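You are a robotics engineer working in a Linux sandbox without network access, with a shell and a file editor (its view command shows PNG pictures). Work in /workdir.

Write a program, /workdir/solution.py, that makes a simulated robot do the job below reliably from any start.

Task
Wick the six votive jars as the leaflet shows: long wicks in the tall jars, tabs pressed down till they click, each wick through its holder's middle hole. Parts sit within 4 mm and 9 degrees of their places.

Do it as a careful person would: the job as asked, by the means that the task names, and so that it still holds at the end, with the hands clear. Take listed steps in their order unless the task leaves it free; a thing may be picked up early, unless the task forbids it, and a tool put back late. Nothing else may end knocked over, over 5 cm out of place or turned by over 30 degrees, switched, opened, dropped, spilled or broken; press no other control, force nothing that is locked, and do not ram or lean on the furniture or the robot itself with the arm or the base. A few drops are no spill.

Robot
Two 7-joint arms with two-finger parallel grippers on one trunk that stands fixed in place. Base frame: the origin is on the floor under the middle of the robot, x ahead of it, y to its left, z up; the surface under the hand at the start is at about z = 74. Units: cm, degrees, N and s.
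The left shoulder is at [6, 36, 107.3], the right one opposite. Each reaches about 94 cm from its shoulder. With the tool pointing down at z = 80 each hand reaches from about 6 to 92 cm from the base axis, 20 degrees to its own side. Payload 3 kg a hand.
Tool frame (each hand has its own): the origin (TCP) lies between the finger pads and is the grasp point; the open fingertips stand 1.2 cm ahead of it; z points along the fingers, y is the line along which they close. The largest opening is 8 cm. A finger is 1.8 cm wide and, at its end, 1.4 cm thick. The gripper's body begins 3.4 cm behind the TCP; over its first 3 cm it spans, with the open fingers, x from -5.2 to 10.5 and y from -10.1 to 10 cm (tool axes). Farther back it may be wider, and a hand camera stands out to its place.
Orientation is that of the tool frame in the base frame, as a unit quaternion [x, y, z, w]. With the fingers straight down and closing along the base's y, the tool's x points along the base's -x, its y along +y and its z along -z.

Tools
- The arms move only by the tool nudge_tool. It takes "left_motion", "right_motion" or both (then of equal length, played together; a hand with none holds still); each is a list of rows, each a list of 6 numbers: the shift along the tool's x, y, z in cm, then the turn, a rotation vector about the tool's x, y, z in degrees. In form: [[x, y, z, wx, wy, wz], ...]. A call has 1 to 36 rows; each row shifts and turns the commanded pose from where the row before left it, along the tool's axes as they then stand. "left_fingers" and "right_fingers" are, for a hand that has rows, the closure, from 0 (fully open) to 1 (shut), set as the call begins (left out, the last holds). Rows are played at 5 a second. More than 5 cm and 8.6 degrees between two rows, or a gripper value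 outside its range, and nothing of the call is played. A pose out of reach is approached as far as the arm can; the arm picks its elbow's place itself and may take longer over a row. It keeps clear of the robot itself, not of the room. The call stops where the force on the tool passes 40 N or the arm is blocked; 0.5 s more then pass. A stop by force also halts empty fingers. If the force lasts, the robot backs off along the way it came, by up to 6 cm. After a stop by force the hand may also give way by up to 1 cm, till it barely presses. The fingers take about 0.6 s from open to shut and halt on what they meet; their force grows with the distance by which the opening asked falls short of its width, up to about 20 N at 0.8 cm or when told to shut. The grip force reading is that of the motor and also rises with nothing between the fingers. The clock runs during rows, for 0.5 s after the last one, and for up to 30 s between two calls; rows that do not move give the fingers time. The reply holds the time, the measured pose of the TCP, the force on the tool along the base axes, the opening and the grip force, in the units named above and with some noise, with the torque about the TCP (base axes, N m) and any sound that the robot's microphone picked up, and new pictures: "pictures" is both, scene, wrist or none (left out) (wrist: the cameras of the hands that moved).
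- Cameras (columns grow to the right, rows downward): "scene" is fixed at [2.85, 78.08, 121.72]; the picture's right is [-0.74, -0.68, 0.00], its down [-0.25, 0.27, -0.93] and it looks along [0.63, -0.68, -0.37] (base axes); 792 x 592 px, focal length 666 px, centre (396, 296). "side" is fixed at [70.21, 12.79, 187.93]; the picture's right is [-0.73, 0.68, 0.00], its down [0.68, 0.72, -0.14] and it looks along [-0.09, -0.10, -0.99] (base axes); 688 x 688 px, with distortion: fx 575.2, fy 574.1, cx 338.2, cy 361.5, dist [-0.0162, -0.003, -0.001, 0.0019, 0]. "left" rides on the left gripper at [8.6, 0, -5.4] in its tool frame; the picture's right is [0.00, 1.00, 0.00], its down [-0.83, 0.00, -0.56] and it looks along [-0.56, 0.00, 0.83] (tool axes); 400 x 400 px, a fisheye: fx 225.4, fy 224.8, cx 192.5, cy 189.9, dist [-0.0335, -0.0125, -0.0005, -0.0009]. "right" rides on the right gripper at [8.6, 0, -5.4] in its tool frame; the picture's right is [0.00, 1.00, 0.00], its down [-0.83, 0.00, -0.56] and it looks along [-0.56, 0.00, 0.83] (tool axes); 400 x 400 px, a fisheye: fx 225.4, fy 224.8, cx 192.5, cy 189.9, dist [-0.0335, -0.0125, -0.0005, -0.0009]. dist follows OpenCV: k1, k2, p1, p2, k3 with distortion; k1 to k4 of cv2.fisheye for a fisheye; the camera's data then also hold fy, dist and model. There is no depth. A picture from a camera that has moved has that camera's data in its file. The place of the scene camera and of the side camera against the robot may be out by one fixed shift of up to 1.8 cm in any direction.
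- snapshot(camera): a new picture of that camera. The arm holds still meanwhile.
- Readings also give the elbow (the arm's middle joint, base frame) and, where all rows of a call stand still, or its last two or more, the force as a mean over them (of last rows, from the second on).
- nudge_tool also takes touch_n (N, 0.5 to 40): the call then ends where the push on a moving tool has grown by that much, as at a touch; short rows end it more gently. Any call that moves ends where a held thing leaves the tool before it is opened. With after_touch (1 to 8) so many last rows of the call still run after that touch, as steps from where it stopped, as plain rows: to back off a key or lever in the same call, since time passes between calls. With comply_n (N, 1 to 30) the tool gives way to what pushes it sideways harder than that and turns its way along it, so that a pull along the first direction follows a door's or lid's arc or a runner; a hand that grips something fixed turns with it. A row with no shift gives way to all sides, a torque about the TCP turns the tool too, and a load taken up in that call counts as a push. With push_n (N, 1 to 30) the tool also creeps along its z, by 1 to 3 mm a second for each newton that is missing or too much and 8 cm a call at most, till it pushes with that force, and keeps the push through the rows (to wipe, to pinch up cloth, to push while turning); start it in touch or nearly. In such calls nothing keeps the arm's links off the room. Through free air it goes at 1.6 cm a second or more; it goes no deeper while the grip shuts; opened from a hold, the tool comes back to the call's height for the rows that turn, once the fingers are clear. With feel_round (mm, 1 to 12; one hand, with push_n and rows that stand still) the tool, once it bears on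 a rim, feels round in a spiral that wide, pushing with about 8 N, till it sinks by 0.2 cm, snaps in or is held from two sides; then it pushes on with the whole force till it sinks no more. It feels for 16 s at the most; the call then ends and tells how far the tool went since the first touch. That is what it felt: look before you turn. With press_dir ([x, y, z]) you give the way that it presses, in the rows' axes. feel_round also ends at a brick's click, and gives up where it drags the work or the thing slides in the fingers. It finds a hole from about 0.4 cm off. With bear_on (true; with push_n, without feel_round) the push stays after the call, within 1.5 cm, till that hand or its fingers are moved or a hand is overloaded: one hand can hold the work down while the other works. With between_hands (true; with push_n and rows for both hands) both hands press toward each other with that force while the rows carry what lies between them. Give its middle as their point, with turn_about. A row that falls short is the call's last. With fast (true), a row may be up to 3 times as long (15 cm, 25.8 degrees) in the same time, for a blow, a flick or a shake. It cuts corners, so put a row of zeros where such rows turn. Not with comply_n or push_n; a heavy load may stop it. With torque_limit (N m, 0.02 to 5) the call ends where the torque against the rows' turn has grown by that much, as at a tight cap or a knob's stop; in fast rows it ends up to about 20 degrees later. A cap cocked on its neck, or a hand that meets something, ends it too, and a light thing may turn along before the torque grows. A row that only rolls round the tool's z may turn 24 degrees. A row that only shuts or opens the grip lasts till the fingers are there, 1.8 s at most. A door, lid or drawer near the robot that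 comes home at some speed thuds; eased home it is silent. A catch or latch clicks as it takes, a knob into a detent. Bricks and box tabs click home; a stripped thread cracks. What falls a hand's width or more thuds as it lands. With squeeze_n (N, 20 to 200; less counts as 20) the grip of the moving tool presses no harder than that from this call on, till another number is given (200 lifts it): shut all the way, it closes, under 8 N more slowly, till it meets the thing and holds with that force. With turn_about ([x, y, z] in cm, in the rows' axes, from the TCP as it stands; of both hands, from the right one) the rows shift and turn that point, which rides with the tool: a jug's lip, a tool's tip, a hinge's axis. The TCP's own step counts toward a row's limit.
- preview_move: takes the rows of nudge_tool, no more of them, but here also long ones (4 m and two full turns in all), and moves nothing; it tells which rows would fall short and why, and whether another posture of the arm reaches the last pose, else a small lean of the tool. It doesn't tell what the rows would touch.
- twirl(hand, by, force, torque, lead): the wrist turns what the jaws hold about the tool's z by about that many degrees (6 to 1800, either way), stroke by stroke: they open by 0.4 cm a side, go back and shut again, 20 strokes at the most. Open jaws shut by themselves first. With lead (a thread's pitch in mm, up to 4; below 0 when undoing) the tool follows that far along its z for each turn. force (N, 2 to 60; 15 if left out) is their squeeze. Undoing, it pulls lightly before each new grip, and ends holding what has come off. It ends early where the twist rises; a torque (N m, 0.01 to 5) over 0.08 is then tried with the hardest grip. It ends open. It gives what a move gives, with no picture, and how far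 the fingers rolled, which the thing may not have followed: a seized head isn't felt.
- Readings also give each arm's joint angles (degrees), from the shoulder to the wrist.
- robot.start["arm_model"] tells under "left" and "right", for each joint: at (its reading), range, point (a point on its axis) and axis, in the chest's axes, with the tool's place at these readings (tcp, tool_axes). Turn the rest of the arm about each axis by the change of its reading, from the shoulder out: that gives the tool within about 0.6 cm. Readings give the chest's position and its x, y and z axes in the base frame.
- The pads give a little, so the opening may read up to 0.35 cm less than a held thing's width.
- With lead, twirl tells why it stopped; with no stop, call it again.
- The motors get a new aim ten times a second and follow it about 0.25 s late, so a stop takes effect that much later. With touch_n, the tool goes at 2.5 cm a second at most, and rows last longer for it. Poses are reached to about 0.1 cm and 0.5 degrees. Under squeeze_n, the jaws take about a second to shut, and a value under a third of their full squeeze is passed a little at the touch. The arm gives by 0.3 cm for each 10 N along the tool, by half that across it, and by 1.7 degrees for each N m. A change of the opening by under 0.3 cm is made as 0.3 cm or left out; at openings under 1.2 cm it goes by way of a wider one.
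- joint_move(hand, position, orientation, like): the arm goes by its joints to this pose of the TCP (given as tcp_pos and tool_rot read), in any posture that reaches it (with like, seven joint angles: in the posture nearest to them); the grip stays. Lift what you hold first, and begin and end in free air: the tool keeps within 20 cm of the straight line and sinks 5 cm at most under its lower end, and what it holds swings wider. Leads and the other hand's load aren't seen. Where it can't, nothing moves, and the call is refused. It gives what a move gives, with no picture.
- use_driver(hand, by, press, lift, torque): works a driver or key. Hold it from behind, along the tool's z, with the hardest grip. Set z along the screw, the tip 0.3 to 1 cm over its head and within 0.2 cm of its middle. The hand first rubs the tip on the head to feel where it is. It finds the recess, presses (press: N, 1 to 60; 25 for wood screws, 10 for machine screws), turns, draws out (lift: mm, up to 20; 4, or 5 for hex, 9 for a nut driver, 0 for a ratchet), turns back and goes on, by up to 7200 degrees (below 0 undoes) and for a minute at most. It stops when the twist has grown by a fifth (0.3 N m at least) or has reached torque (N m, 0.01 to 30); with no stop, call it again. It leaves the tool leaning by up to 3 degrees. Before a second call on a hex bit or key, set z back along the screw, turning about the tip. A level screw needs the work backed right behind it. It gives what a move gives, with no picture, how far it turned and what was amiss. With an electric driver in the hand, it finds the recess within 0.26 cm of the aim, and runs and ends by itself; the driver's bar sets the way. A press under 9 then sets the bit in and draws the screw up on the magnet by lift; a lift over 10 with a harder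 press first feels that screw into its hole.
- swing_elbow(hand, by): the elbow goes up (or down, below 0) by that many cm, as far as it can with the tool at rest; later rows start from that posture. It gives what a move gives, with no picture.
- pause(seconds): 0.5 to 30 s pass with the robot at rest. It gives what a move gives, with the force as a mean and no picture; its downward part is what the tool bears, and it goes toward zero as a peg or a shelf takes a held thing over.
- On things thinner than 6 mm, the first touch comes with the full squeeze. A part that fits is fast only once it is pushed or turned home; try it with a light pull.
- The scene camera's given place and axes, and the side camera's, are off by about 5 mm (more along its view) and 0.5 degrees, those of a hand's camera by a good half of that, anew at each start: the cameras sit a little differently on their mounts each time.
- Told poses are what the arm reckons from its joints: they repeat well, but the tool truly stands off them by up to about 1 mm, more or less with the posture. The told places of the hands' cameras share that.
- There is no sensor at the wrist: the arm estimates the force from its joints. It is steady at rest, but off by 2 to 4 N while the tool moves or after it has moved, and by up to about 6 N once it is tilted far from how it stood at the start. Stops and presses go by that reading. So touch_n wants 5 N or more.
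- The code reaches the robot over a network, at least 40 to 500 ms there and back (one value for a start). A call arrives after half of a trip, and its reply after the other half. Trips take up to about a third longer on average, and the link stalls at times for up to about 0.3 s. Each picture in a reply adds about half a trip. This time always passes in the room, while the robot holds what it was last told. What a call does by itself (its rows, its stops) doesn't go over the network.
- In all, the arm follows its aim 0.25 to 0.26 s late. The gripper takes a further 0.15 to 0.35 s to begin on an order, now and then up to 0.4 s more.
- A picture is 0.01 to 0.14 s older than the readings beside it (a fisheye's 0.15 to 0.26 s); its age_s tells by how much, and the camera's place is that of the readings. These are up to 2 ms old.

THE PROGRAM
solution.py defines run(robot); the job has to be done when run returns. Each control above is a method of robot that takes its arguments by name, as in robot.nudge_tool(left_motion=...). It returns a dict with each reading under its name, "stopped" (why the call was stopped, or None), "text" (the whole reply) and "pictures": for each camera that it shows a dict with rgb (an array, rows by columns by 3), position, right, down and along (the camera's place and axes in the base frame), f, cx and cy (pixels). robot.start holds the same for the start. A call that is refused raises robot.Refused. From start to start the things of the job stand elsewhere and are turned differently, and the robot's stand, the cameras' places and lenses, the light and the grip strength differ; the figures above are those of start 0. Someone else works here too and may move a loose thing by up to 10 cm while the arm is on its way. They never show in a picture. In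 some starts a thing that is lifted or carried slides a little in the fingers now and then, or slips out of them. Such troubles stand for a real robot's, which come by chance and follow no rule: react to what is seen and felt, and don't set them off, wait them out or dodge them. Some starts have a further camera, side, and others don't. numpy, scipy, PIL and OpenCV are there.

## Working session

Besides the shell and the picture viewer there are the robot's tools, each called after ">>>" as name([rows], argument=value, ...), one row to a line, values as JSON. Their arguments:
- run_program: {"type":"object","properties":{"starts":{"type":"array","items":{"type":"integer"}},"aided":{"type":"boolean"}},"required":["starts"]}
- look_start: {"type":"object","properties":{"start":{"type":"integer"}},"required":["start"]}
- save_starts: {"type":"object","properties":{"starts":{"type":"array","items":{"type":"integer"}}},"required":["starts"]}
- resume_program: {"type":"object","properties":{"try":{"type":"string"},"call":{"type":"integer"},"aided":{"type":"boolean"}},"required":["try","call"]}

Start 0 reads:
clock: 0.0
left_tcp_pos: [68.1, 13.41, 106.03]
left_tool_rot: [0.0, 1.0, 0.0, 0.0]
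left_wrist_force: [0.0, 0.0, 0.0]
left_ft_torque: [0.0, 0.0, 0.0]
left_gripper_width: 8.0
left_finger_force: 0.0
left_joint angles: [18.0, 20.3, 2.3, 92.6, -0.9, 67.1, 20.6]
left_elbow: [23.7, 29.9, 134.12]
right_tcp_pos: [45.78, -38.7, 103.01]
right_tool_rot: [0.001, 1.0, 0.001, 0.001]
right_wrist_force: [0.0, 0.0, 0.0]
right_ft_torque: [0.0, 0.0, 0.0]
right_gripper_width: 8.0
right_finger_force: 0.0
right_joint angles: [-5.9, -23.2, 1.9, 149.3, 1.0, 53.8, -4.6]
right_elbow: [1.2, -35.2, 139.6]
chest position: [0.01, -0.01, 107.3]
chest axes: [[1.0, 0.0004, 0.0], [-0.0004, 1.0, 0.0], [0.0, 0.0, 1.0]]
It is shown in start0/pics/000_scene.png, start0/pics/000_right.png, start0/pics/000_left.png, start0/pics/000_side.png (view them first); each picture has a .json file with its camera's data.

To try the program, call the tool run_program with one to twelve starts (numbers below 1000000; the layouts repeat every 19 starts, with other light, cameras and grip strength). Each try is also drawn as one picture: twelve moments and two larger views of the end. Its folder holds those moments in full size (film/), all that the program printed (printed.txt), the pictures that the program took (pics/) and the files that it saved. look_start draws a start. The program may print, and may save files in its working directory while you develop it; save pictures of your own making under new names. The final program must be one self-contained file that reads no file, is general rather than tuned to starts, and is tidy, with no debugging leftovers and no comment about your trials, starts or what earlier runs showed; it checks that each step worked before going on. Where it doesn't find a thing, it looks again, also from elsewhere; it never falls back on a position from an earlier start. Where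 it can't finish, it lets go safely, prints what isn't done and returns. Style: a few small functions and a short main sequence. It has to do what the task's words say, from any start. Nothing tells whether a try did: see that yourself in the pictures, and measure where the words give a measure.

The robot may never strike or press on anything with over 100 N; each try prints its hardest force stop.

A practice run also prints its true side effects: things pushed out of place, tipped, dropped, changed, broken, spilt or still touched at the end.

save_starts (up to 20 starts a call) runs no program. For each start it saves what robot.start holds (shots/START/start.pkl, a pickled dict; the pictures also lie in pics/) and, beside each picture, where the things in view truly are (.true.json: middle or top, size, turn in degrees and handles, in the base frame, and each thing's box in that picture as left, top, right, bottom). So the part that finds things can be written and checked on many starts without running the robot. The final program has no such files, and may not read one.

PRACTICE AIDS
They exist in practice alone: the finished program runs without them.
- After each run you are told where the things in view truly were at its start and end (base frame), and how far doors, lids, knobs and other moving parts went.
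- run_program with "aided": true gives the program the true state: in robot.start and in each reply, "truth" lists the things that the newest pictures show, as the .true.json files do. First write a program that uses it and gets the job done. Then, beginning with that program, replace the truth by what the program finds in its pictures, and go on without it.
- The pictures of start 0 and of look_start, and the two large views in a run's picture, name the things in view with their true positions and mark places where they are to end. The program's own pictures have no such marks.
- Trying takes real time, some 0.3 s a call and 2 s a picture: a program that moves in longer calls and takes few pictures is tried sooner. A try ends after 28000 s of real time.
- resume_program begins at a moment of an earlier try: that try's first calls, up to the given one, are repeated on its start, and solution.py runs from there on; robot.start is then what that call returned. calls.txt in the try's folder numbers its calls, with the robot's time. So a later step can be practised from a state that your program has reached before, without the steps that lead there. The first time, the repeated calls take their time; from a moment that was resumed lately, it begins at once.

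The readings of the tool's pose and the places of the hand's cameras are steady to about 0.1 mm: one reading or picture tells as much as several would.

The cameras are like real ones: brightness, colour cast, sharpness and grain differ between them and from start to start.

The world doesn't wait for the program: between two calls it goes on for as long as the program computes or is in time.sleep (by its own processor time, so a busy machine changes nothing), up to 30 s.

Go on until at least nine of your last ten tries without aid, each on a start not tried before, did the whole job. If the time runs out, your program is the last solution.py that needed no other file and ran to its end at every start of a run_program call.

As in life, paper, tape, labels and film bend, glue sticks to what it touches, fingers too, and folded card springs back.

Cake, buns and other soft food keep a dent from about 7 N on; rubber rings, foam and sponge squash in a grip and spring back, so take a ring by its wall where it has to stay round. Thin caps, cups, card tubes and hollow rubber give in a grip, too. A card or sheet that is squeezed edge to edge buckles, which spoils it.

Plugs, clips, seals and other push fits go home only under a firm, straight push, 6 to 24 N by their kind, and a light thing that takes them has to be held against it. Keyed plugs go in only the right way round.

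```bash
cd /workdir; ls -laR . | head -50; cat start0/pics/*.json; nproc; free -g; python3 -c "import cv2, scipy, numpy; print(cv2.__version__, scipy.__version__, numpy.__version__)"
```

```text
.:
total 16
drwxr-xr-x  4 agent agent 4096 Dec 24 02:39 .
drwxr-xr-x 22 root  root  4096 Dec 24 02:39 ..
drwxr-xr-x  2 agent agent 4096 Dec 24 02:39 pics
drwxr-xr-x  3 agent agent 4096 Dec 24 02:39 start0

./pics:
total 8
drwxr-xr-x 2 agent agent 4096 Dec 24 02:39 .
drwxr-xr-x 4 agent agent 4096 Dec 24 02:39 ..

./start0:
total 12
drwxr-xr-x 3 agent agent 4096 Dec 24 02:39 .
drwxr-xr-x 4 agent agent 4096 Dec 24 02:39 ..
drwxr-xr-x 2 agent agent 4096 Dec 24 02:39 pics

./start0/pics:
total 1704
drwxr-xr-x 2 agent agent   4096 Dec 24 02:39 .
drwxr-xr-x 3 agent agent   4096 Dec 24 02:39 ..
-rw-r--r-- 1 agent agent    271 Jan  1  1970 000_left.json
-rw-r--r-- 1 agent agent 265628 Jan  1  1970 000_left.png
-rw-r--r-- 1 agent agent    271 Jan  1  1970 000_right.json
-rw-r--r-- 1 agent agent 196038 Jan  1  1970 000_right.png
-rw-r--r-- 1 agent agent    196 Jan  1  1970 000_scene.json
-rw-r--r-- 1 agent agent 653105 Jan  1  1970 000_scene.png
-rw-r--r-- 1 agent agent    274 Jan  1  1970 000_side.json
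-rw-r--r-- 1 agent agent 599354 Jan  1  1970 000_side.png
{"position": [59.41, 13.47, 111.4], "right": [-0.0007, 1.0, 0.0004], "down": [0.8262, 0.0004, 0.5632], "along": [0.5632, 0.0006, -0.8262], "f": 225.4, "cx": 192.5, "cy": 189.9, "fy": 224.8, "dist": [-0.0335, -0.0125, -0.0005, -0.0009], "model": "fisheye", "age_s": 0.194}{"position": [37.11, -38.72, 108.4], "right": [0.0022, 1.0, 0.0018], "down": [0.8254, -0.0028, 0.5645], "along": [0.5645, 0.0002, -0.8254], "f": 225.4, "cx": 192.5, "cy": 189.9, "fy": 224.8, "dist": [-0.0335, -0.0125, -0.0005, -0.0009], "model": "fisheye", "age_s": 0.23}{"position": [2.85, 78.08, 121.72], "right": [-0.7362, -0.6768, 0.0], "down": [-0.2514, 0.2734, -0.9285], "along": [0.6283, -0.6835, -0.3714], "f": 665.5, "cx": 396.0, "cy": 296.0, "age_s": 0.114}{"position": [70.21, 12.79, 187.93], "right": [-0.7289, 0.6846, 0.0], "down": [0.6781, 0.7219, -0.1383], "along": [-0.0947, -0.1008, -0.9904], "f": 575.2, "cx": 338.2, "cy": 361.5, "fy": 574.1, "dist": [-0.0162, -0.003, -0.001, 0.0019, 0], "model": "radial", "age_s": 0.077}2
               total        used        free      shared  buff/cache   available
Mem:               3           0           3           0           0           3
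Swap:              0           0           0
4.12.0 1.16.1 2.3.5
```

View /workdir/start0/pics/000_scene.png

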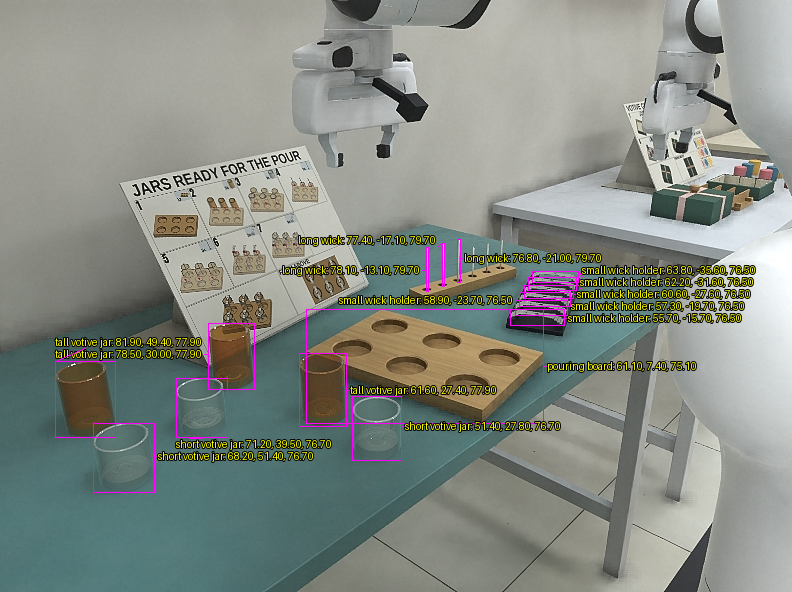

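View /workdir/start0/pics/000_side.png

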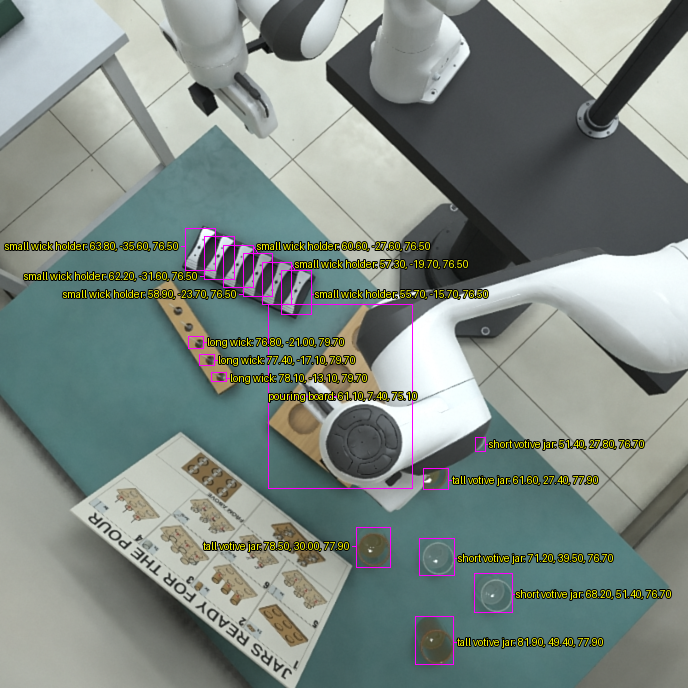

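View /workdir/start0/pics/000_left.png

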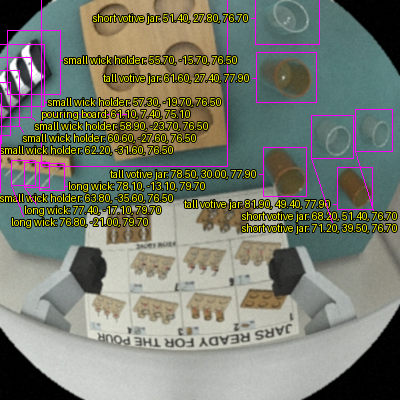

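View /workdir/start0/pics/000_right.png

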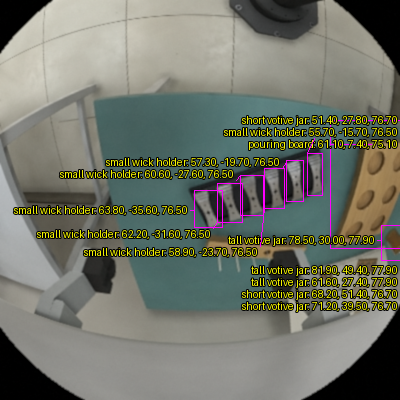

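>>> save_starts(starts=[0,1,2,3,4,5,6,7,8,9,10,11,12,13,14,15,16,17,18])

```text
shots/0: start.pkl, pics/000_scene.true.json, pics/000_right.true.json, pics/000_left.true.json, pics/000_side.true.json
shots/1: start.pkl, pics/000_scene.true.json, pics/000_right.true.json, pics/000_left.true.json, pics/000_side.true.json
shots/2: start.pkl, pics/000_scene.true.json, pics/000_right.true.json, pics/000_left.true.json, pics/000_side.true.json
shots/3: start.pkl, pics/000_scene.true.json, pics/000_right.true.json, pics/000_left.true.json, pics/000_side.true.json
shots/4: start.pkl, pics/000_scene.true.json, pics/000_right.true.json, pics/000_left.true.json, pics/000_side.true.json
shots/5: start.pkl, pics/000_scene.true.json, pics/000_right.true.json, pics/000_left.true.json, pics/000_side.true.json
shots/6: start.pkl, pics/000_scene.true.json, pics/000_right.true.json, pics/000_left.true.json, pics/000_side.true.json
shots/7: start.pkl, pics/000_scene.true.json, pics/000_right.true.json, pics/000_left.true.json, pics/000_side.true.json
shots/8: start.pkl, pics/000_scene.true.json, pics/000_right.true.json, pics/000_left.true.json, pics/000_side.true.json
shots/9: start.pkl, pics/000_scene.true.json, pics/000_right.true.json, pics/000_left.true.json, pics/000_side.true.json
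shots/10: start.pkl, pics/000_scene.true.json, pics/000_right.true.json, pics/000_left.true.json, pics/000_side.true.json
shots/11: start.pkl, pics/000_scene.true.json, pics/000_right.true.json, pics/000_left.true.json, pics/000_side.true.json
shots/12: start.pkl, pics/000_scene.true.json, pics/000_right.true.json, pics/000_left.true.json, pics/000_side.true.json
shots/13: start.pkl, pics/000_scene.true.json, pics/000_right.true.json, pics/000_left.true.json, pics/000_side.true.json
shots/14: start.pkl, pics/000_scene.true.json, pics/000_right.true.json, pics/000_left.true.json, pics/000_side.true.json
shots/15: start.pkl, pics/000_scene.true.json, pics/000_right.true.json, pics/000_left.true.json, pics/000_side.true.json
shots/16: start.pkl, pics/000_scene.true.json, pics/000_right.true.json, pics/000_left.true.json, pics/000_side.true.json
shots/17: start.pkl, pics/000_scene.true.json, pics/000_right.true.json, pics/000_left.true.json, pics/000_side.true.json
shots/18: start.pkl, pics/000_scene.true.json, pics/000_right.true.json, pics/000_left.true.json, pics/000_side.true.json
```

```bash
cd /workdir; ls -R shots | head -40; cat shots/0/pics/*scene*.true.json; python3 -c "
import pickle
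d=pickle.load(open('shots/0/start.pkl','rb'))
for k,v in d.items():
    if k!='pictures': print(k,':',v)
for k,v in d['pictures'].items(): print(k,{a:b for a,b in v.items() if a!='rgb'})
"; pip list 2>/dev/null
```

```text
shots:
0
1
10
11
12
13
14
15
16
17
18
2
3
4
5
6
7
8
9

shots/0:
pics
start.pkl

shots/0/pics:
000_left.json
000_left.png
000_left.true.json
000_right.json
000_right.png
000_right.true.json
000_scene.json
000_scene.png
000_scene.true.json
000_side.json
000_side.png
000_side.true.json

shots/1:
{"time_s": 0.0, "things": [{"name": "pouring board", "centre": [61.1, 7.4, 75.1], "size": [30.0, 20.0, 2.2], "yaw": 8.0, "tilt": 0, "foot_top_z": [74.0, 76.2], "box": [306, 309, 543, 423]}, {"name": "tall votive jar", "centre": [78.5, 30.0, 77.9], "size": [5.8, 5.8, 7.8], "yaw": 34.0, "tilt": 0, "foot_top_z": [74.0, 81.8], "box": [208, 323, 254, 389]}, {"name": "small wick holder", "centre": [55.7, -15.7, 76.5], "size": [8.9, 2.4, 0.9], "yaw": 22.0, "tilt": 0, "foot_top_z": [76.0, 76.9], "box": [510, 309, 564, 325]}, {"name": "tall votive jar", "centre": [81.9, 49.4, 77.9], "size": [5.8, 5.8, 7.8], "yaw": 106.0, "tilt": 0, "foot_top_z": [74.0, 81.8], "box": [55, 361, 115, 437]}, {"name": "small wick holder", "centre": [57.3, -19.7, 76.5], "size": [8.9, 2.4, 0.9], "yaw": 22.0, "tilt": 0, "foot_top_z": [76.0, 76.9], "box": [515, 300, 567, 315]}, {"name": "tall votive jar", "centre": [61.6, 27.4, 77.9], "size": [5.8, 5.8, 7.8], "yaw": -28.0, "tilt": 0, "foot_top_z": [74.0, 81.8], "box": [299, 353, 346, 426]}, {"name": "small wick holder", "centre": [58.9, -23.7, 76.5], "size": [8.9, 2.4, 0.9], "yaw": 22.0, "tilt": 0, "foot_top_z": [76.0, 76.9], "box": [519, 292, 570, 306]}, {"name": "short votive jar", "centre": [68.2, 51.4, 76.7], "size": [5.8, 5.8, 5.4], "yaw": 51.0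, "tilt": 0, "foot_top_z": [74.0, 79.4], "box": [93, 423, 154, 492]}, {"name": "small wick holder", "centre": [60.6, -27.6, 76.5], "size": [8.9, 2.4, 0.9], "yaw": 22.0, "tilt": 0, "foot_top_z": [76.0, 76.9], "box": [524, 285, 573, 298]}, {"name": "short votive jar", "centre": [71.2, 39.5, 76.7], "size": [5.8, 5.8, 5.4], "yaw": 2.0, "tilt": 0, "foot_top_z": [74.0, 79.4], "box": [176, 378, 227, 437]}, {"name": "small wick holder", "centre": [62.2, -31.6, 76.5], "size": [8.9, 2.4, 0.9], "yaw": 22.0, "tilt": 0, "foot_top_z": [76.0, 76.9], "box": [528, 277, 576, 290]}, {"name": "short votive jar", "centre": [51.4, 27.8, 76.7], "size": [5.8, 5.8, 5.4], "yaw": -93.0, "tilt": 0, "foot_top_z": [74.0, 79.4], "box": [352, 396, 401, 460]}, {"name": "small wick holder", "centre": [63.8, -35.6, 76.5], "size": [8.9, 2.4, 0.9], "yaw": 22.0, "tilt": 0, "foot_top_z": [76.0, 76.9], "box": [532, 271, 578, 282]}, {"name": "long wick", "centre": [78.1, -13.1, 79.7], "size": [1.5, 1.5, 9.5], "yaw": 81.0, "tilt": 0, "foot_top_z": [75.0, 84.5], "box": [426, 247, 428, 291]}, {"name": "long wick", "centre": [77.4, -17.1, 79.7], "size": [1.5, 1.5, 9.5], "yaw": 81.0, "tilt": 0, "foot_top_z": [75.0, 84.5], "box": [442, 243, 444, 286]}, {"name": "long wick", "centre": [76.8, -21.0, 79.7], "size": [1.5, 1.5, 9.5], "yaw": 81.0, "tilt": 0, "foot_top_z": [75.0, 84.5], "box": [457, 239, 460, 282]}]}stopped : None
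text : clock: 0.0
left_tcp_pos: [68.1, 13.41, 106.03]
left_tool_rot: [0.0, 1.0, 0.0, 0.0]
left_wrist_force: [0.0, 0.0, 0.0]
left_ft_torque: [0.0, 0.0, 0.0]
left_gripper_width: 8.0
left_finger_force: 0.0
left_joint angles: [18.0, 20.3, 2.3, 92.6, -0.9, 67.1, 20.6]
left_elbow: [23.7, 29.9, 134.12]
right_tcp_pos: [45.78, -38.7, 103.01]
right_tool_rot: [0.001, 1.0, 0.001, 0.001]
right_wrist_force: [0.0, 0.0, 0.0]
right_ft_torque: [0.0, 0.0, 0.0]
right_gripper_width: 8.0
right_finger_force: 0.0
right_joint angles: [-5.9, -23.2, 1.9, 149.3, 1.0, 53.8, -4.6]
right_elbow: [1.2, -35.2, 139.6]
chest position: [0.01, -0.01, 107.3]
chest axes: [[1.0, 0.0004, 0.0], [-0.0004, 1.0, 0.0], [0.0, 0.0, 1.0]]
clock : 0.0
left_tcp_pos : [68.1, 13.41, 106.03]
left_tool_rot : [0.0, 1.0, 0.0, 0.0]
left_wrist_force : [0.0, 0.0, 0.0]
left_ft_torque : [0.0, 0.0, 0.0]
left_gripper_width : 8.0
left_finger_force : 0.0
left_joint angles : [18.0, 20.3, 2.3, 92.6, -0.9, 67.1, 20.6]
left_elbow : [23.7, 29.9, 134.12]
right_tcp_pos : [45.78, -38.7, 103.01]
right_tool_rot : [0.001, 1.0, 0.001, 0.001]
right_wrist_force : [0.0, 0.0, 0.0]
right_ft_torque : [0.0, 0.0, 0.0]
right_gripper_width : 8.0
right_finger_force : 0.0
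right_joint angles : [-5.9, -23.2, 1.9, 149.3, 1.0, 53.8, -4.6]
right_elbow : [1.2, -35.2, 139.6]
chest position : [0.01, -0.01, 107.3]
chest axes : [[1.0, 0.0004, 0.0], [-0.0004, 1.0, 0.0], [0.0, 0.0, 1.0]]
arm_model : {'left': {'at': [18.03, 20.29, 2.32, 92.63, -0.88, 67.07, 20.56], 'range': [[-164.0, 164.0], [-99.0, 99.0], [-164.0, 164.0], [6.0, 174.0], [-164.0, 164.0], [-33.0, 179.0], [-209.0, 119.0]], 'point': [[6.0, 36.0, 0.0], [6.0, 36.0, 0.0], [16.42, 32.61, 29.64], [23.67, 29.9, 26.78], [59.84, 16.48, 19.44], [59.84, 16.48, 19.44], [68.09, 13.39, 8.74]], 'axis': [[0.0, 0.0, -1.0], [0.3095, 0.9509, 0.0], [-0.3297, 0.1073, -0.938], [0.3453, 0.9384, -0.014], [-0.8626, 0.3232, 0.3891], [0.3509, 0.9364, 0.0001], [-0.0005, 0.0001, 1.0]], 'slides': [False, False, False, False, False, False, False], 'tcp': [68.09, 13.39, -1.26], 'tool_axes': [[-1.0, -0.0002, -0.0005], [-0.0002, 1.0, -0.0001], [0.0005, -0.0001, -1.0]]}, 'right': {'at': [-5.87, -23.25, 1.89, 149.28, 1.03, 53.84, -4.59], 'range': [[-164.0, 164.0], [-99.0, 99.0], [-164.0, 164.0], [6.0, 174.0], [-164.0, 164.0], [-33.0, 179.0], [-209.0, 119.0]], 'point': [[6.0, -36.0, 0.0], [6.0, -36.0, 0.0], [-6.41, -34.72, 29.03], [1.16, -35.23, 32.29], [36.95, -38.02, 16.37], [36.95, -38.02, 16.37], [45.75, -38.74, 5.69]], 'axis': [[0.0, 0.0, 1.0], [0.1023, 0.9948, 0.0], [-0.3927, 0.0404, 0.9188], [0.0721, 0.9973, -0.013], [0.8059, -0.0659, -0.5883], [0.0827, 0.9966, 0.0016], [0.0023, 0.0014, -1.0]], 'slides': [False, False, False, False, False, False, False], 'tcp': [45.77, -38.72, -4.31], 'tool_axes': [[-1.0, 0.0027, -0.0023], [0.0027, 1.0, 0.0014], [0.0023, 0.0014, -1.0]]}}
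scene {'position': array([  2.85,  78.08, 121.72]), 'right': array([-0.7362, -0.6768,  0.    ]), 'down': array([-0.2514,  0.2734, -0.9285]), 'along': array([ 0.6283, -0.6835, -0.3714]), 'f': 665.5, 'cx': 396.0, 'cy': 296.0, 'age_s': 0.114}
right {'position': array([ 37.11, -38.72, 108.4 ]), 'right': array([0.0022, 1.    , 0.0018]), 'down': array([ 0.8254, -0.0028,  0.5645]), 'along': array([ 5.645e-01,  2.000e-04, -8.254e-01]), 'f': 225.4, 'cx': 192.5, 'cy': 189.9, 'fy': 224.8, 'dist': array([-0.0335, -0.0125, -0.0005, -0.0009]), 'model': 'fisheye', 'age_s': 0.23}
left {'position': array([ 59.41,  13.47, 111.4 ]), 'right': array([-7.e-04,  1.e+00,  4.e-04]), 'down': array([8.262e-01, 4.000e-04, 5.632e-01]), 'along': array([ 5.632e-01,  6.000e-04, -8.262e-01]), 'f': 225.4, 'cx': 192.5, 'cy': 189.9, 'fy': 224.8, 'dist': array([-0.0335, -0.0125, -0.0005, -0.0009]), 'model': 'fisheye', 'age_s': 0.194}
side {'position': array([ 70.21,  12.79, 187.93]), 'right': array([-0.7289,  0.6846,  0.    ]), 'down': array([ 0.6781,  0.7219, -0.1383]), 'along': array([-0.0947, -0.1008, -0.9904]), 'f': 575.2, 'cx': 338.2, 'cy': 361.5, 'fy': 574.1, 'dist': array([-0.0162, -0.003 , -0.001 ,  0.0019,  0.    ]), 'model': 'radial', 'age_s': 0.077}
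```

```bash
cd /workdir; which gcc g++ cc; python3 -V; python3 -c "
import importlib
for m in ['torch','sklearn','matplotlib','numba','skimage','jax','mujoco']:
    try: importlib.import_module(m); print(m,'yes')
    except Exception as e: print(m,'no')
"
cat > mont.py <<'E'
import pickle,numpy as np,cv2,json,glob
for cam,n,sc in (('scene',3,0.8),('left',5,1),('right',5,1),('side',4,.7)):
    ims=[]
    for s in range(19):
        d=pickle.load(open(f'shots/{s}/start.pkl','rb'))
        if cam not in d['pictures']: continue
        p=d['pictures'][cam]
        im=cv2.resize(p['rgb'][:,:,::-1],(int(p['rgb'].shape[1]*sc),int(p['rgb'].shape[0]*sc)),interpolation=cv2.INTER_AREA)
        cv2.putText(im,str(s),(5,25),0,1,(0,0,255),2)
        ims.append(im)
        print(cam,s,p['rgb'].shape,p['position'],p['along'],p['f'],p.get('dist'),p.get('model'))
    H=max(i.shape[0] for i in ims);W=max(i.shape[1] for i in ims)
    per=n*(2 if cam=='scene' else 2)
    for k in range(0,len(ims),per):
        sub=ims[k:k+per]
        M=np.zeros((H*((len(sub)+n-1)//n),W*n,3),np.uint8)
        for j,i in enumerate(sub): M[j//n*H:j//n*H+i.shape[0],j%n*W:j%n*W+i.shape[1]]=i
        cv2.imwrite(f'pics/m_{cam}_{k//per}.jpg',M)
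E
python3 mont.py; ls pics
```

```text
Python 3.13.15
torch no
sklearn no
matplotlib no
numba no
skimage no
jax no
mujoco yes
scene 0 (592, 792, 3) [  2.85  78.08 121.72] [ 0.6283 -0.6835 -0.3714] 665.5 None None
scene 1 (592, 792, 3) [  2.11 -94.13 131.99] [ 0.4048  0.8399 -0.3616] 813.3 None None
scene 2 (592, 792, 3) [  4.8  -95.56 126.93] [ 0.3661  0.8701 -0.3301] 813.3 None None
scene 3 (592, 792, 3) [ 74.5  -64.64 129.22] [-0.1937  0.8222 -0.5352] 670.7 None None
scene 4 (592, 792, 3) [ 52.44 -82.11 128.31] [ 0.1434  0.8619 -0.4865] 739.0 None None
scene 5 (592, 792, 3) [ 71.3  -75.95 109.37] [-0.3543  0.8762 -0.3267] 766.2 None None
scene 6 (592, 792, 3) [  3.88 -64.5  123.12] [ 0.5068  0.7246 -0.4671] 784.9 None None
scene 7 (592, 792, 3) [  10.77 -141.56  134.87] [ 0.2734  0.909  -0.3147] 813.3 None None
scene 8 (592, 792, 3) [-26.79 -35.41 110.85] [ 0.829   0.5008 -0.2489] 710.4 None None
scene 9 (592, 792, 3) [ 38.14 -69.77 114.73] [ 0.1796  0.9224 -0.3419] 779.5 None None
scene 10 (592, 792, 3) [ 37.26 -70.38 120.63] [ 0.24    0.8589 -0.4525] 799.2 None None
scene 11 (592, 792, 3) [ 54.18 -71.66 108.06] [-0.0962  0.9561 -0.2768] 775.2 None None
scene 12 (592, 792, 3) [ -3.28 -79.1  130.45] [ 0.5224  0.7668 -0.373 ] 813.3 None None
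scene 13 (592, 792, 3) [ 25.66 -97.87 128.89] [ 0.3443  0.8631 -0.3694] 813.3 None None
scene 14 (592, 792, 3) [  9.78 -96.98 115.2 ] [ 0.3779  0.8966 -0.2307] 813.3 None None
scene 15 (592, 792, 3) [ 43.59 -76.61 119.52] [ 0.1934  0.8821 -0.4296] 772.2 None None
scene 16 (592, 792, 3) [ 10.78 -73.14 109.53] [ 0.4333  0.8602 -0.2689] 813.3 None None
scene 17 (592, 792, 3) [  3.16  80.25 129.39] [ 0.5041 -0.6957 -0.5117] 636.3 None None
scene 18 (592, 792, 3) [ 39.43 -59.83 120.06] [ 0.2325  0.8848 -0.4038] 768.4 None None
left 0 (400, 400, 3) [ 59.41  13.47 111.4 ] [ 5.632e-01  6.000e-04 -8.262e-01] 225.4 [-0.0335 -0.0125 -0.0005 -0.0009] fisheye
left 1 (400, 400, 3) [ 52.24  29.93 111.57] [ 5.624e-01 -3.000e-04 -8.269e-01] 225.4 [-0.0335 -0.0125 -0.0005 -0.0009] fisheye
left 2 (400, 400, 3) [ 45.02  18.43 105.57] [ 5.619e-01  7.000e-04 -8.272e-01] 225.4 [-0.0335 -0.0125 -0.0005 -0.0009] fisheye
left 3 (400, 400, 3) [ 42.03  22.8  113.04] [ 0.5637  0.0022 -0.826 ] 225.4 [-0.0335 -0.0125 -0.0005 -0.0009] fisheye
left 4 (400, 400, 3) [ 46.15  12.86 113.54] [ 5.628e-01 -4.000e-04 -8.266e-01] 225.4 [-0.0335 -0.0125 -0.0005 -0.0009] fisheye
left 5 (400, 400, 3) [ 47.08  11.88 108.27] [ 0.5627 -0.0012 -0.8266] 225.4 [-0.0335 -0.0125 -0.0005 -0.0009] fisheye
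left 6 (400, 400, 3) [ 31.81   6.26 113.6 ] [ 0.562  -0.0011 -0.8271] 225.4 [-0.0335 -0.0125 -0.0005 -0.0009] fisheye
left 7 (400, 400, 3) [ 55.66  21.84 104.27] [ 5.626e-01  7.000e-04 -8.267e-01] 225.4 [-0.0335 -0.0125 -0.0005 -0.0009] fisheye
left 8 (400, 400, 3) [ 52.72  24.58 110.23] [ 0.5619  0.0016 -0.8272] 225.4 [-0.0335 -0.0125 -0.0005 -0.0009] fisheye
left 9 (400, 400, 3) [ 53.42  22.69 106.66] [ 5.625e-01 -2.000e-04 -8.269e-01] 225.4 [-0.0335 -0.0125 -0.0005 -0.0009] fisheye
left 10 (400, 400, 3) [ 47.55  13.63 110.04] [ 0.5618 -0.001  -0.8273] 225.4 [-0.0335 -0.0125 -0.0005 -0.0009] fisheye
left 11 (400, 400, 3) [ 44.61  15.13 111.8 ] [ 0.5619  0.0013 -0.8272] 225.4 [-0.0335 -0.0125 -0.0005 -0.0009] fisheye
left 12 (400, 400, 3) [ 52.14  27.22 112.25] [ 0.5606  0.0011 -0.8281] 225.4 [-0.0335 -0.0125 -0.0005 -0.0009] fisheye
left 13 (400, 400, 3) [ 40.12  22.22 111.08] [ 5.604e-01  1.000e-04 -8.282e-01] 225.4 [-0.0335 -0.0125 -0.0005 -0.0009] fisheye
left 14 (400, 400, 3) [ 43.65  19.63 113.91] [ 5.627e-01 -8.000e-04 -8.267e-01] 225.4 [-0.0335 -0.0125 -0.0005 -0.0009] fisheye
left 15 (400, 400, 3) [ 57.42  12.7  111.95] [ 5.627e-01 -8.000e-04 -8.266e-01] 225.4 [-0.0335 -0.0125 -0.0005 -0.0009] fisheye
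left 16 (400, 400, 3) [ 50.88  16.09 108.43] [ 5.626e-01 -2.000e-04 -8.268e-01] 225.4 [-0.0335 -0.0125 -0.0005 -0.0009] fisheye
left 17 (400, 400, 3) [ 45.84  17.84 109.09] [ 5.631e-01  2.000e-04 -8.264e-01] 225.4 [-0.0335 -0.0125 -0.0005 -0.0009] fisheye
left 18 (400, 400, 3) [ 47.01  34.86 107.72] [ 5.612e-01 -2.000e-04 -8.276e-01] 225.4 [-0.0335 -0.0125 -0.0005 -0.0009] fisheye
right 0 (400, 400, 3) [ 37.11 -38.72 108.4 ] [ 5.645e-01  2.000e-04 -8.254e-01] 225.4 [-0.0335 -0.0125 -0.0005 -0.0009] fisheye
right 1 (400, 400, 3) [ 43.94 -22.64 104.11] [ 5.631e-01  2.000e-04 -8.263e-01] 225.4 [-0.0335 -0.0125 -0.0005 -0.0009] fisheye
right 2 (400, 400, 3) [ 49.27 -24.91 104.89] [ 0.5613  0.0009 -0.8277] 225.4 [-0.0335 -0.0125 -0.0005 -0.0009] fisheye
right 3 (400, 400, 3) [ 54.64 -23.31 112.34] [ 5.631e-01  8.000e-04 -8.264e-01] 225.4 [-0.0335 -0.0125 -0.0005 -0.0009] fisheye
right 4 (400, 400, 3) [ 38.52 -32.62 110.23] [ 5.647e-01  5.000e-04 -8.253e-01] 225.4 [-0.0335 -0.0125 -0.0005 -0.0009] fisheye
right 5 (400, 400, 3) [ 36.69 -31.03 112.47] [ 5.629e-01 -7.000e-04 -8.266e-01] 225.4 [-0.0335 -0.0125 -0.0005 -0.0009] fisheye
right 6 (400, 400, 3) [ 40.79 -32.86 113.61] [ 0.5621 -0.0014 -0.8271] 225.4 [-0.0335 -0.0125 -0.0005 -0.0009] fisheye
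right 7 (400, 400, 3) [ 45.59 -28.81 103.69] [ 5.624e-01 -1.000e-04 -8.269e-01] 225.4 [-0.0335 -0.0125 -0.0005 -0.0009] fisheye
right 8 (400, 400, 3) [ 37.82 -25.37 114.5 ] [ 0.561   0.001  -0.8279] 225.4 [-0.0335 -0.0125 -0.0005 -0.0009] fisheye
right 9 (400, 400, 3) [ 53.38 -28.1  104.02] [ 5.623e-01  6.000e-04 -8.269e-01] 225.4 [-0.0335 -0.0125 -0.0005 -0.0009] fisheye
right 10 (400, 400, 3) [ 43.68 -23.05 110.01] [ 5.621e-01 -7.000e-04 -8.271e-01] 225.4 [-0.0335 -0.0125 -0.0005 -0.0009] fisheye
right 11 (400, 400, 3) [ 42.33 -23.35 108.01] [ 0.5604  0.0011 -0.8283] 225.4 [-0.0335 -0.0125 -0.0005 -0.0009] fisheye
right 12 (400, 400, 3) [ 50.66 -16.14 113.69] [ 5.633e-01  2.000e-04 -8.262e-01] 225.4 [-0.0335 -0.0125 -0.0005 -0.0009] fisheye
right 13 (400, 400, 3) [ 39.14 -22.45 111.69] [ 0.5622  0.     -0.827 ] 225.4 [-0.0335 -0.0125 -0.0005 -0.0009] fisheye
right 14 (400, 400, 3) [ 39.81 -26.46 108.59] [ 0.5616 -0.0015 -0.8274] 225.4 [-0.0335 -0.0125 -0.0005 -0.0009] fisheye
right 15 (400, 400, 3) [ 35.59 -29.27 111.31] [ 5.623e-01 -4.000e-04 -8.270e-01] 225.4 [-0.0335 -0.0125 -0.0005 -0.0009] fisheye
right 16 (400, 400, 3) [ 48.57 -29.57 105.48] [ 5.616e-01 -3.000e-04 -8.274e-01] 225.4 [-0.0335 -0.0125 -0.0005 -0.0009] fisheye
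right 17 (400, 400, 3) [ 47.75 -33.69 112.99] [ 0.563   0.0015 -0.8264] 225.4 [-0.0335 -0.0125 -0.0005 -0.0009] fisheye
right 18 (400, 400, 3) [ 52.29 -22.15 111.55] [ 5.613e-01 -2.000e-04 -8.276e-01] 225.4 [-0.0335 -0.0125 -0.0005 -0.0009] fisheye
side 0 (688, 688, 3) [ 70.21  12.79 187.93] [-0.0947 -0.1008 -0.9904] 575.2 [-0.0162 -0.003  -0.001   0.0019  0.    ] radial
side 1 (688, 688, 3) [ 68.93  21.67 188.03] [-0.2215  0.0211 -0.9749] 593.8 [-0.0162 -0.003  -0.001   0.0019  0.    ] radial
side 2 (688, 688, 3) [  6.94  18.31 217.38] [ 0.2845  0.0377 -0.9579] 790.4 [-0.0162 -0.003  -0.001   0.0019  0.    ] radial
side 3 (688, 688, 3) [ 26.98  84.4  160.27] [ 0.3057 -0.5083 -0.8051] 661.9 [-0.0162 -0.003  -0.001   0.0019  0.    ] radial
side 4 (688, 688, 3) [ 54.89  19.77 188.67] [ 0.0253 -0.1309 -0.9911] 558.4 [-0.0162 -0.003  -0.001   0.0019  0.    ] radial
side 5 (688, 688, 3) [ -1.1   84.55 143.99] [ 0.5066 -0.6045 -0.6148] 740.8 [-0.0162 -0.003  -0.001   0.0019  0.    ] radial
side 6 (688, 688, 3) [  2.21 -13.88 213.87] [ 0.2666  0.1715 -0.9484] 933.3 [-0.0162 -0.003  -0.001   0.0019  0.    ] radial
side 7 (688, 688, 3) [ 90.48  14.51 181.1 ] [-0.3459 -0.0269 -0.9379] 588.3 [-0.0162 -0.003  -0.001   0.0019  0.    ] radial
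side 8 (688, 688, 3) [ 68.35   0.53 219.63] [-0.1299  0.1053 -0.9859] 771.7 [-0.0162 -0.003  -0.001   0.0019  0.    ] radial
side 9 (688, 688, 3) [ 18.99  25.41 222.33] [ 0.2562 -0.0051 -0.9666] 752.9 [-0.0162 -0.003  -0.001   0.0019  0.    ] radial
side 10 (688, 688, 3) [ 37.11  26.14 190.1 ] [ 0.2048 -0.0937 -0.9743] 516.6 [-0.0162 -0.003  -0.001   0.0019  0.    ] radial
side 11 (688, 688, 3) [ 11.12  28.17 215.21] [ 0.3414 -0.0606 -0.9379] 760.1 [-0.0162 -0.003  -0.001   0.0019  0.    ] radial
side 12 (688, 688, 3) [ 36.73  25.62 187.41] [ 0.1586  0.024  -0.987 ] 575.5 [-0.0162 -0.003  -0.001   0.0019  0.    ] radial
side 13 (688, 688, 3) [ 43.92  -0.76 185.2 ] [ 0.1901  0.1208 -0.9743] 676.2 [-0.0162 -0.003  -0.001   0.0019  0.    ] radial
side 14 (688, 688, 3) [ 65.29  23.95 187.15] [-0.1369  0.0105 -0.9905] 571.6 [-0.0162 -0.003  -0.001   0.0019  0.    ] radial
side 15 (688, 688, 3) [ 90.73  27.4  189.02] [-0.2693 -0.1097 -0.9568] 601.4 [-0.0162 -0.003  -0.001   0.0019  0.    ] radial
side 16 (688, 688, 3) [ 32.74  27.41 227.05] [ 0.0392 -0.0834 -0.9957] 869.4 [-0.0162 -0.003  -0.001   0.0019  0.    ] radial
side 17 (688, 688, 3) [ 84.01  24.62 179.96] [-0.3187 -0.0901 -0.9436] 646.4 [-0.0162 -0.003  -0.001   0.0019  0.    ] radial
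side 18 (688, 688, 3) [ 31.7   15.23 184.08] [ 0.2468  0.0945 -0.9645] 596.4 [-0.0162 -0.003  -0.001   0.0019  0.    ] radial
m_left_0.jpg
m_left_1.jpg
m_right_0.jpg
m_right_1.jpg
m_scene_0.jpg
m_scene_1.jpg
m_scene_2.jpg
m_scene_3.jpg
m_side_0.jpg
m_side_1.jpg
m_side_2.jpgwhich: no gcc in (/usr/local/sbin:/usr/local/bin:/usr/sbin:/usr/bin:/sbin:/bin)
which: no g++ in (/usr/local/sbin:/usr/local/bin:/usr/sbin:/usr/bin:/sbin:/bin)
which: no cc in (/usr/local/sbin:/usr/local/bin:/usr/sbin:/usr/bin:/sbin:/bin)
```

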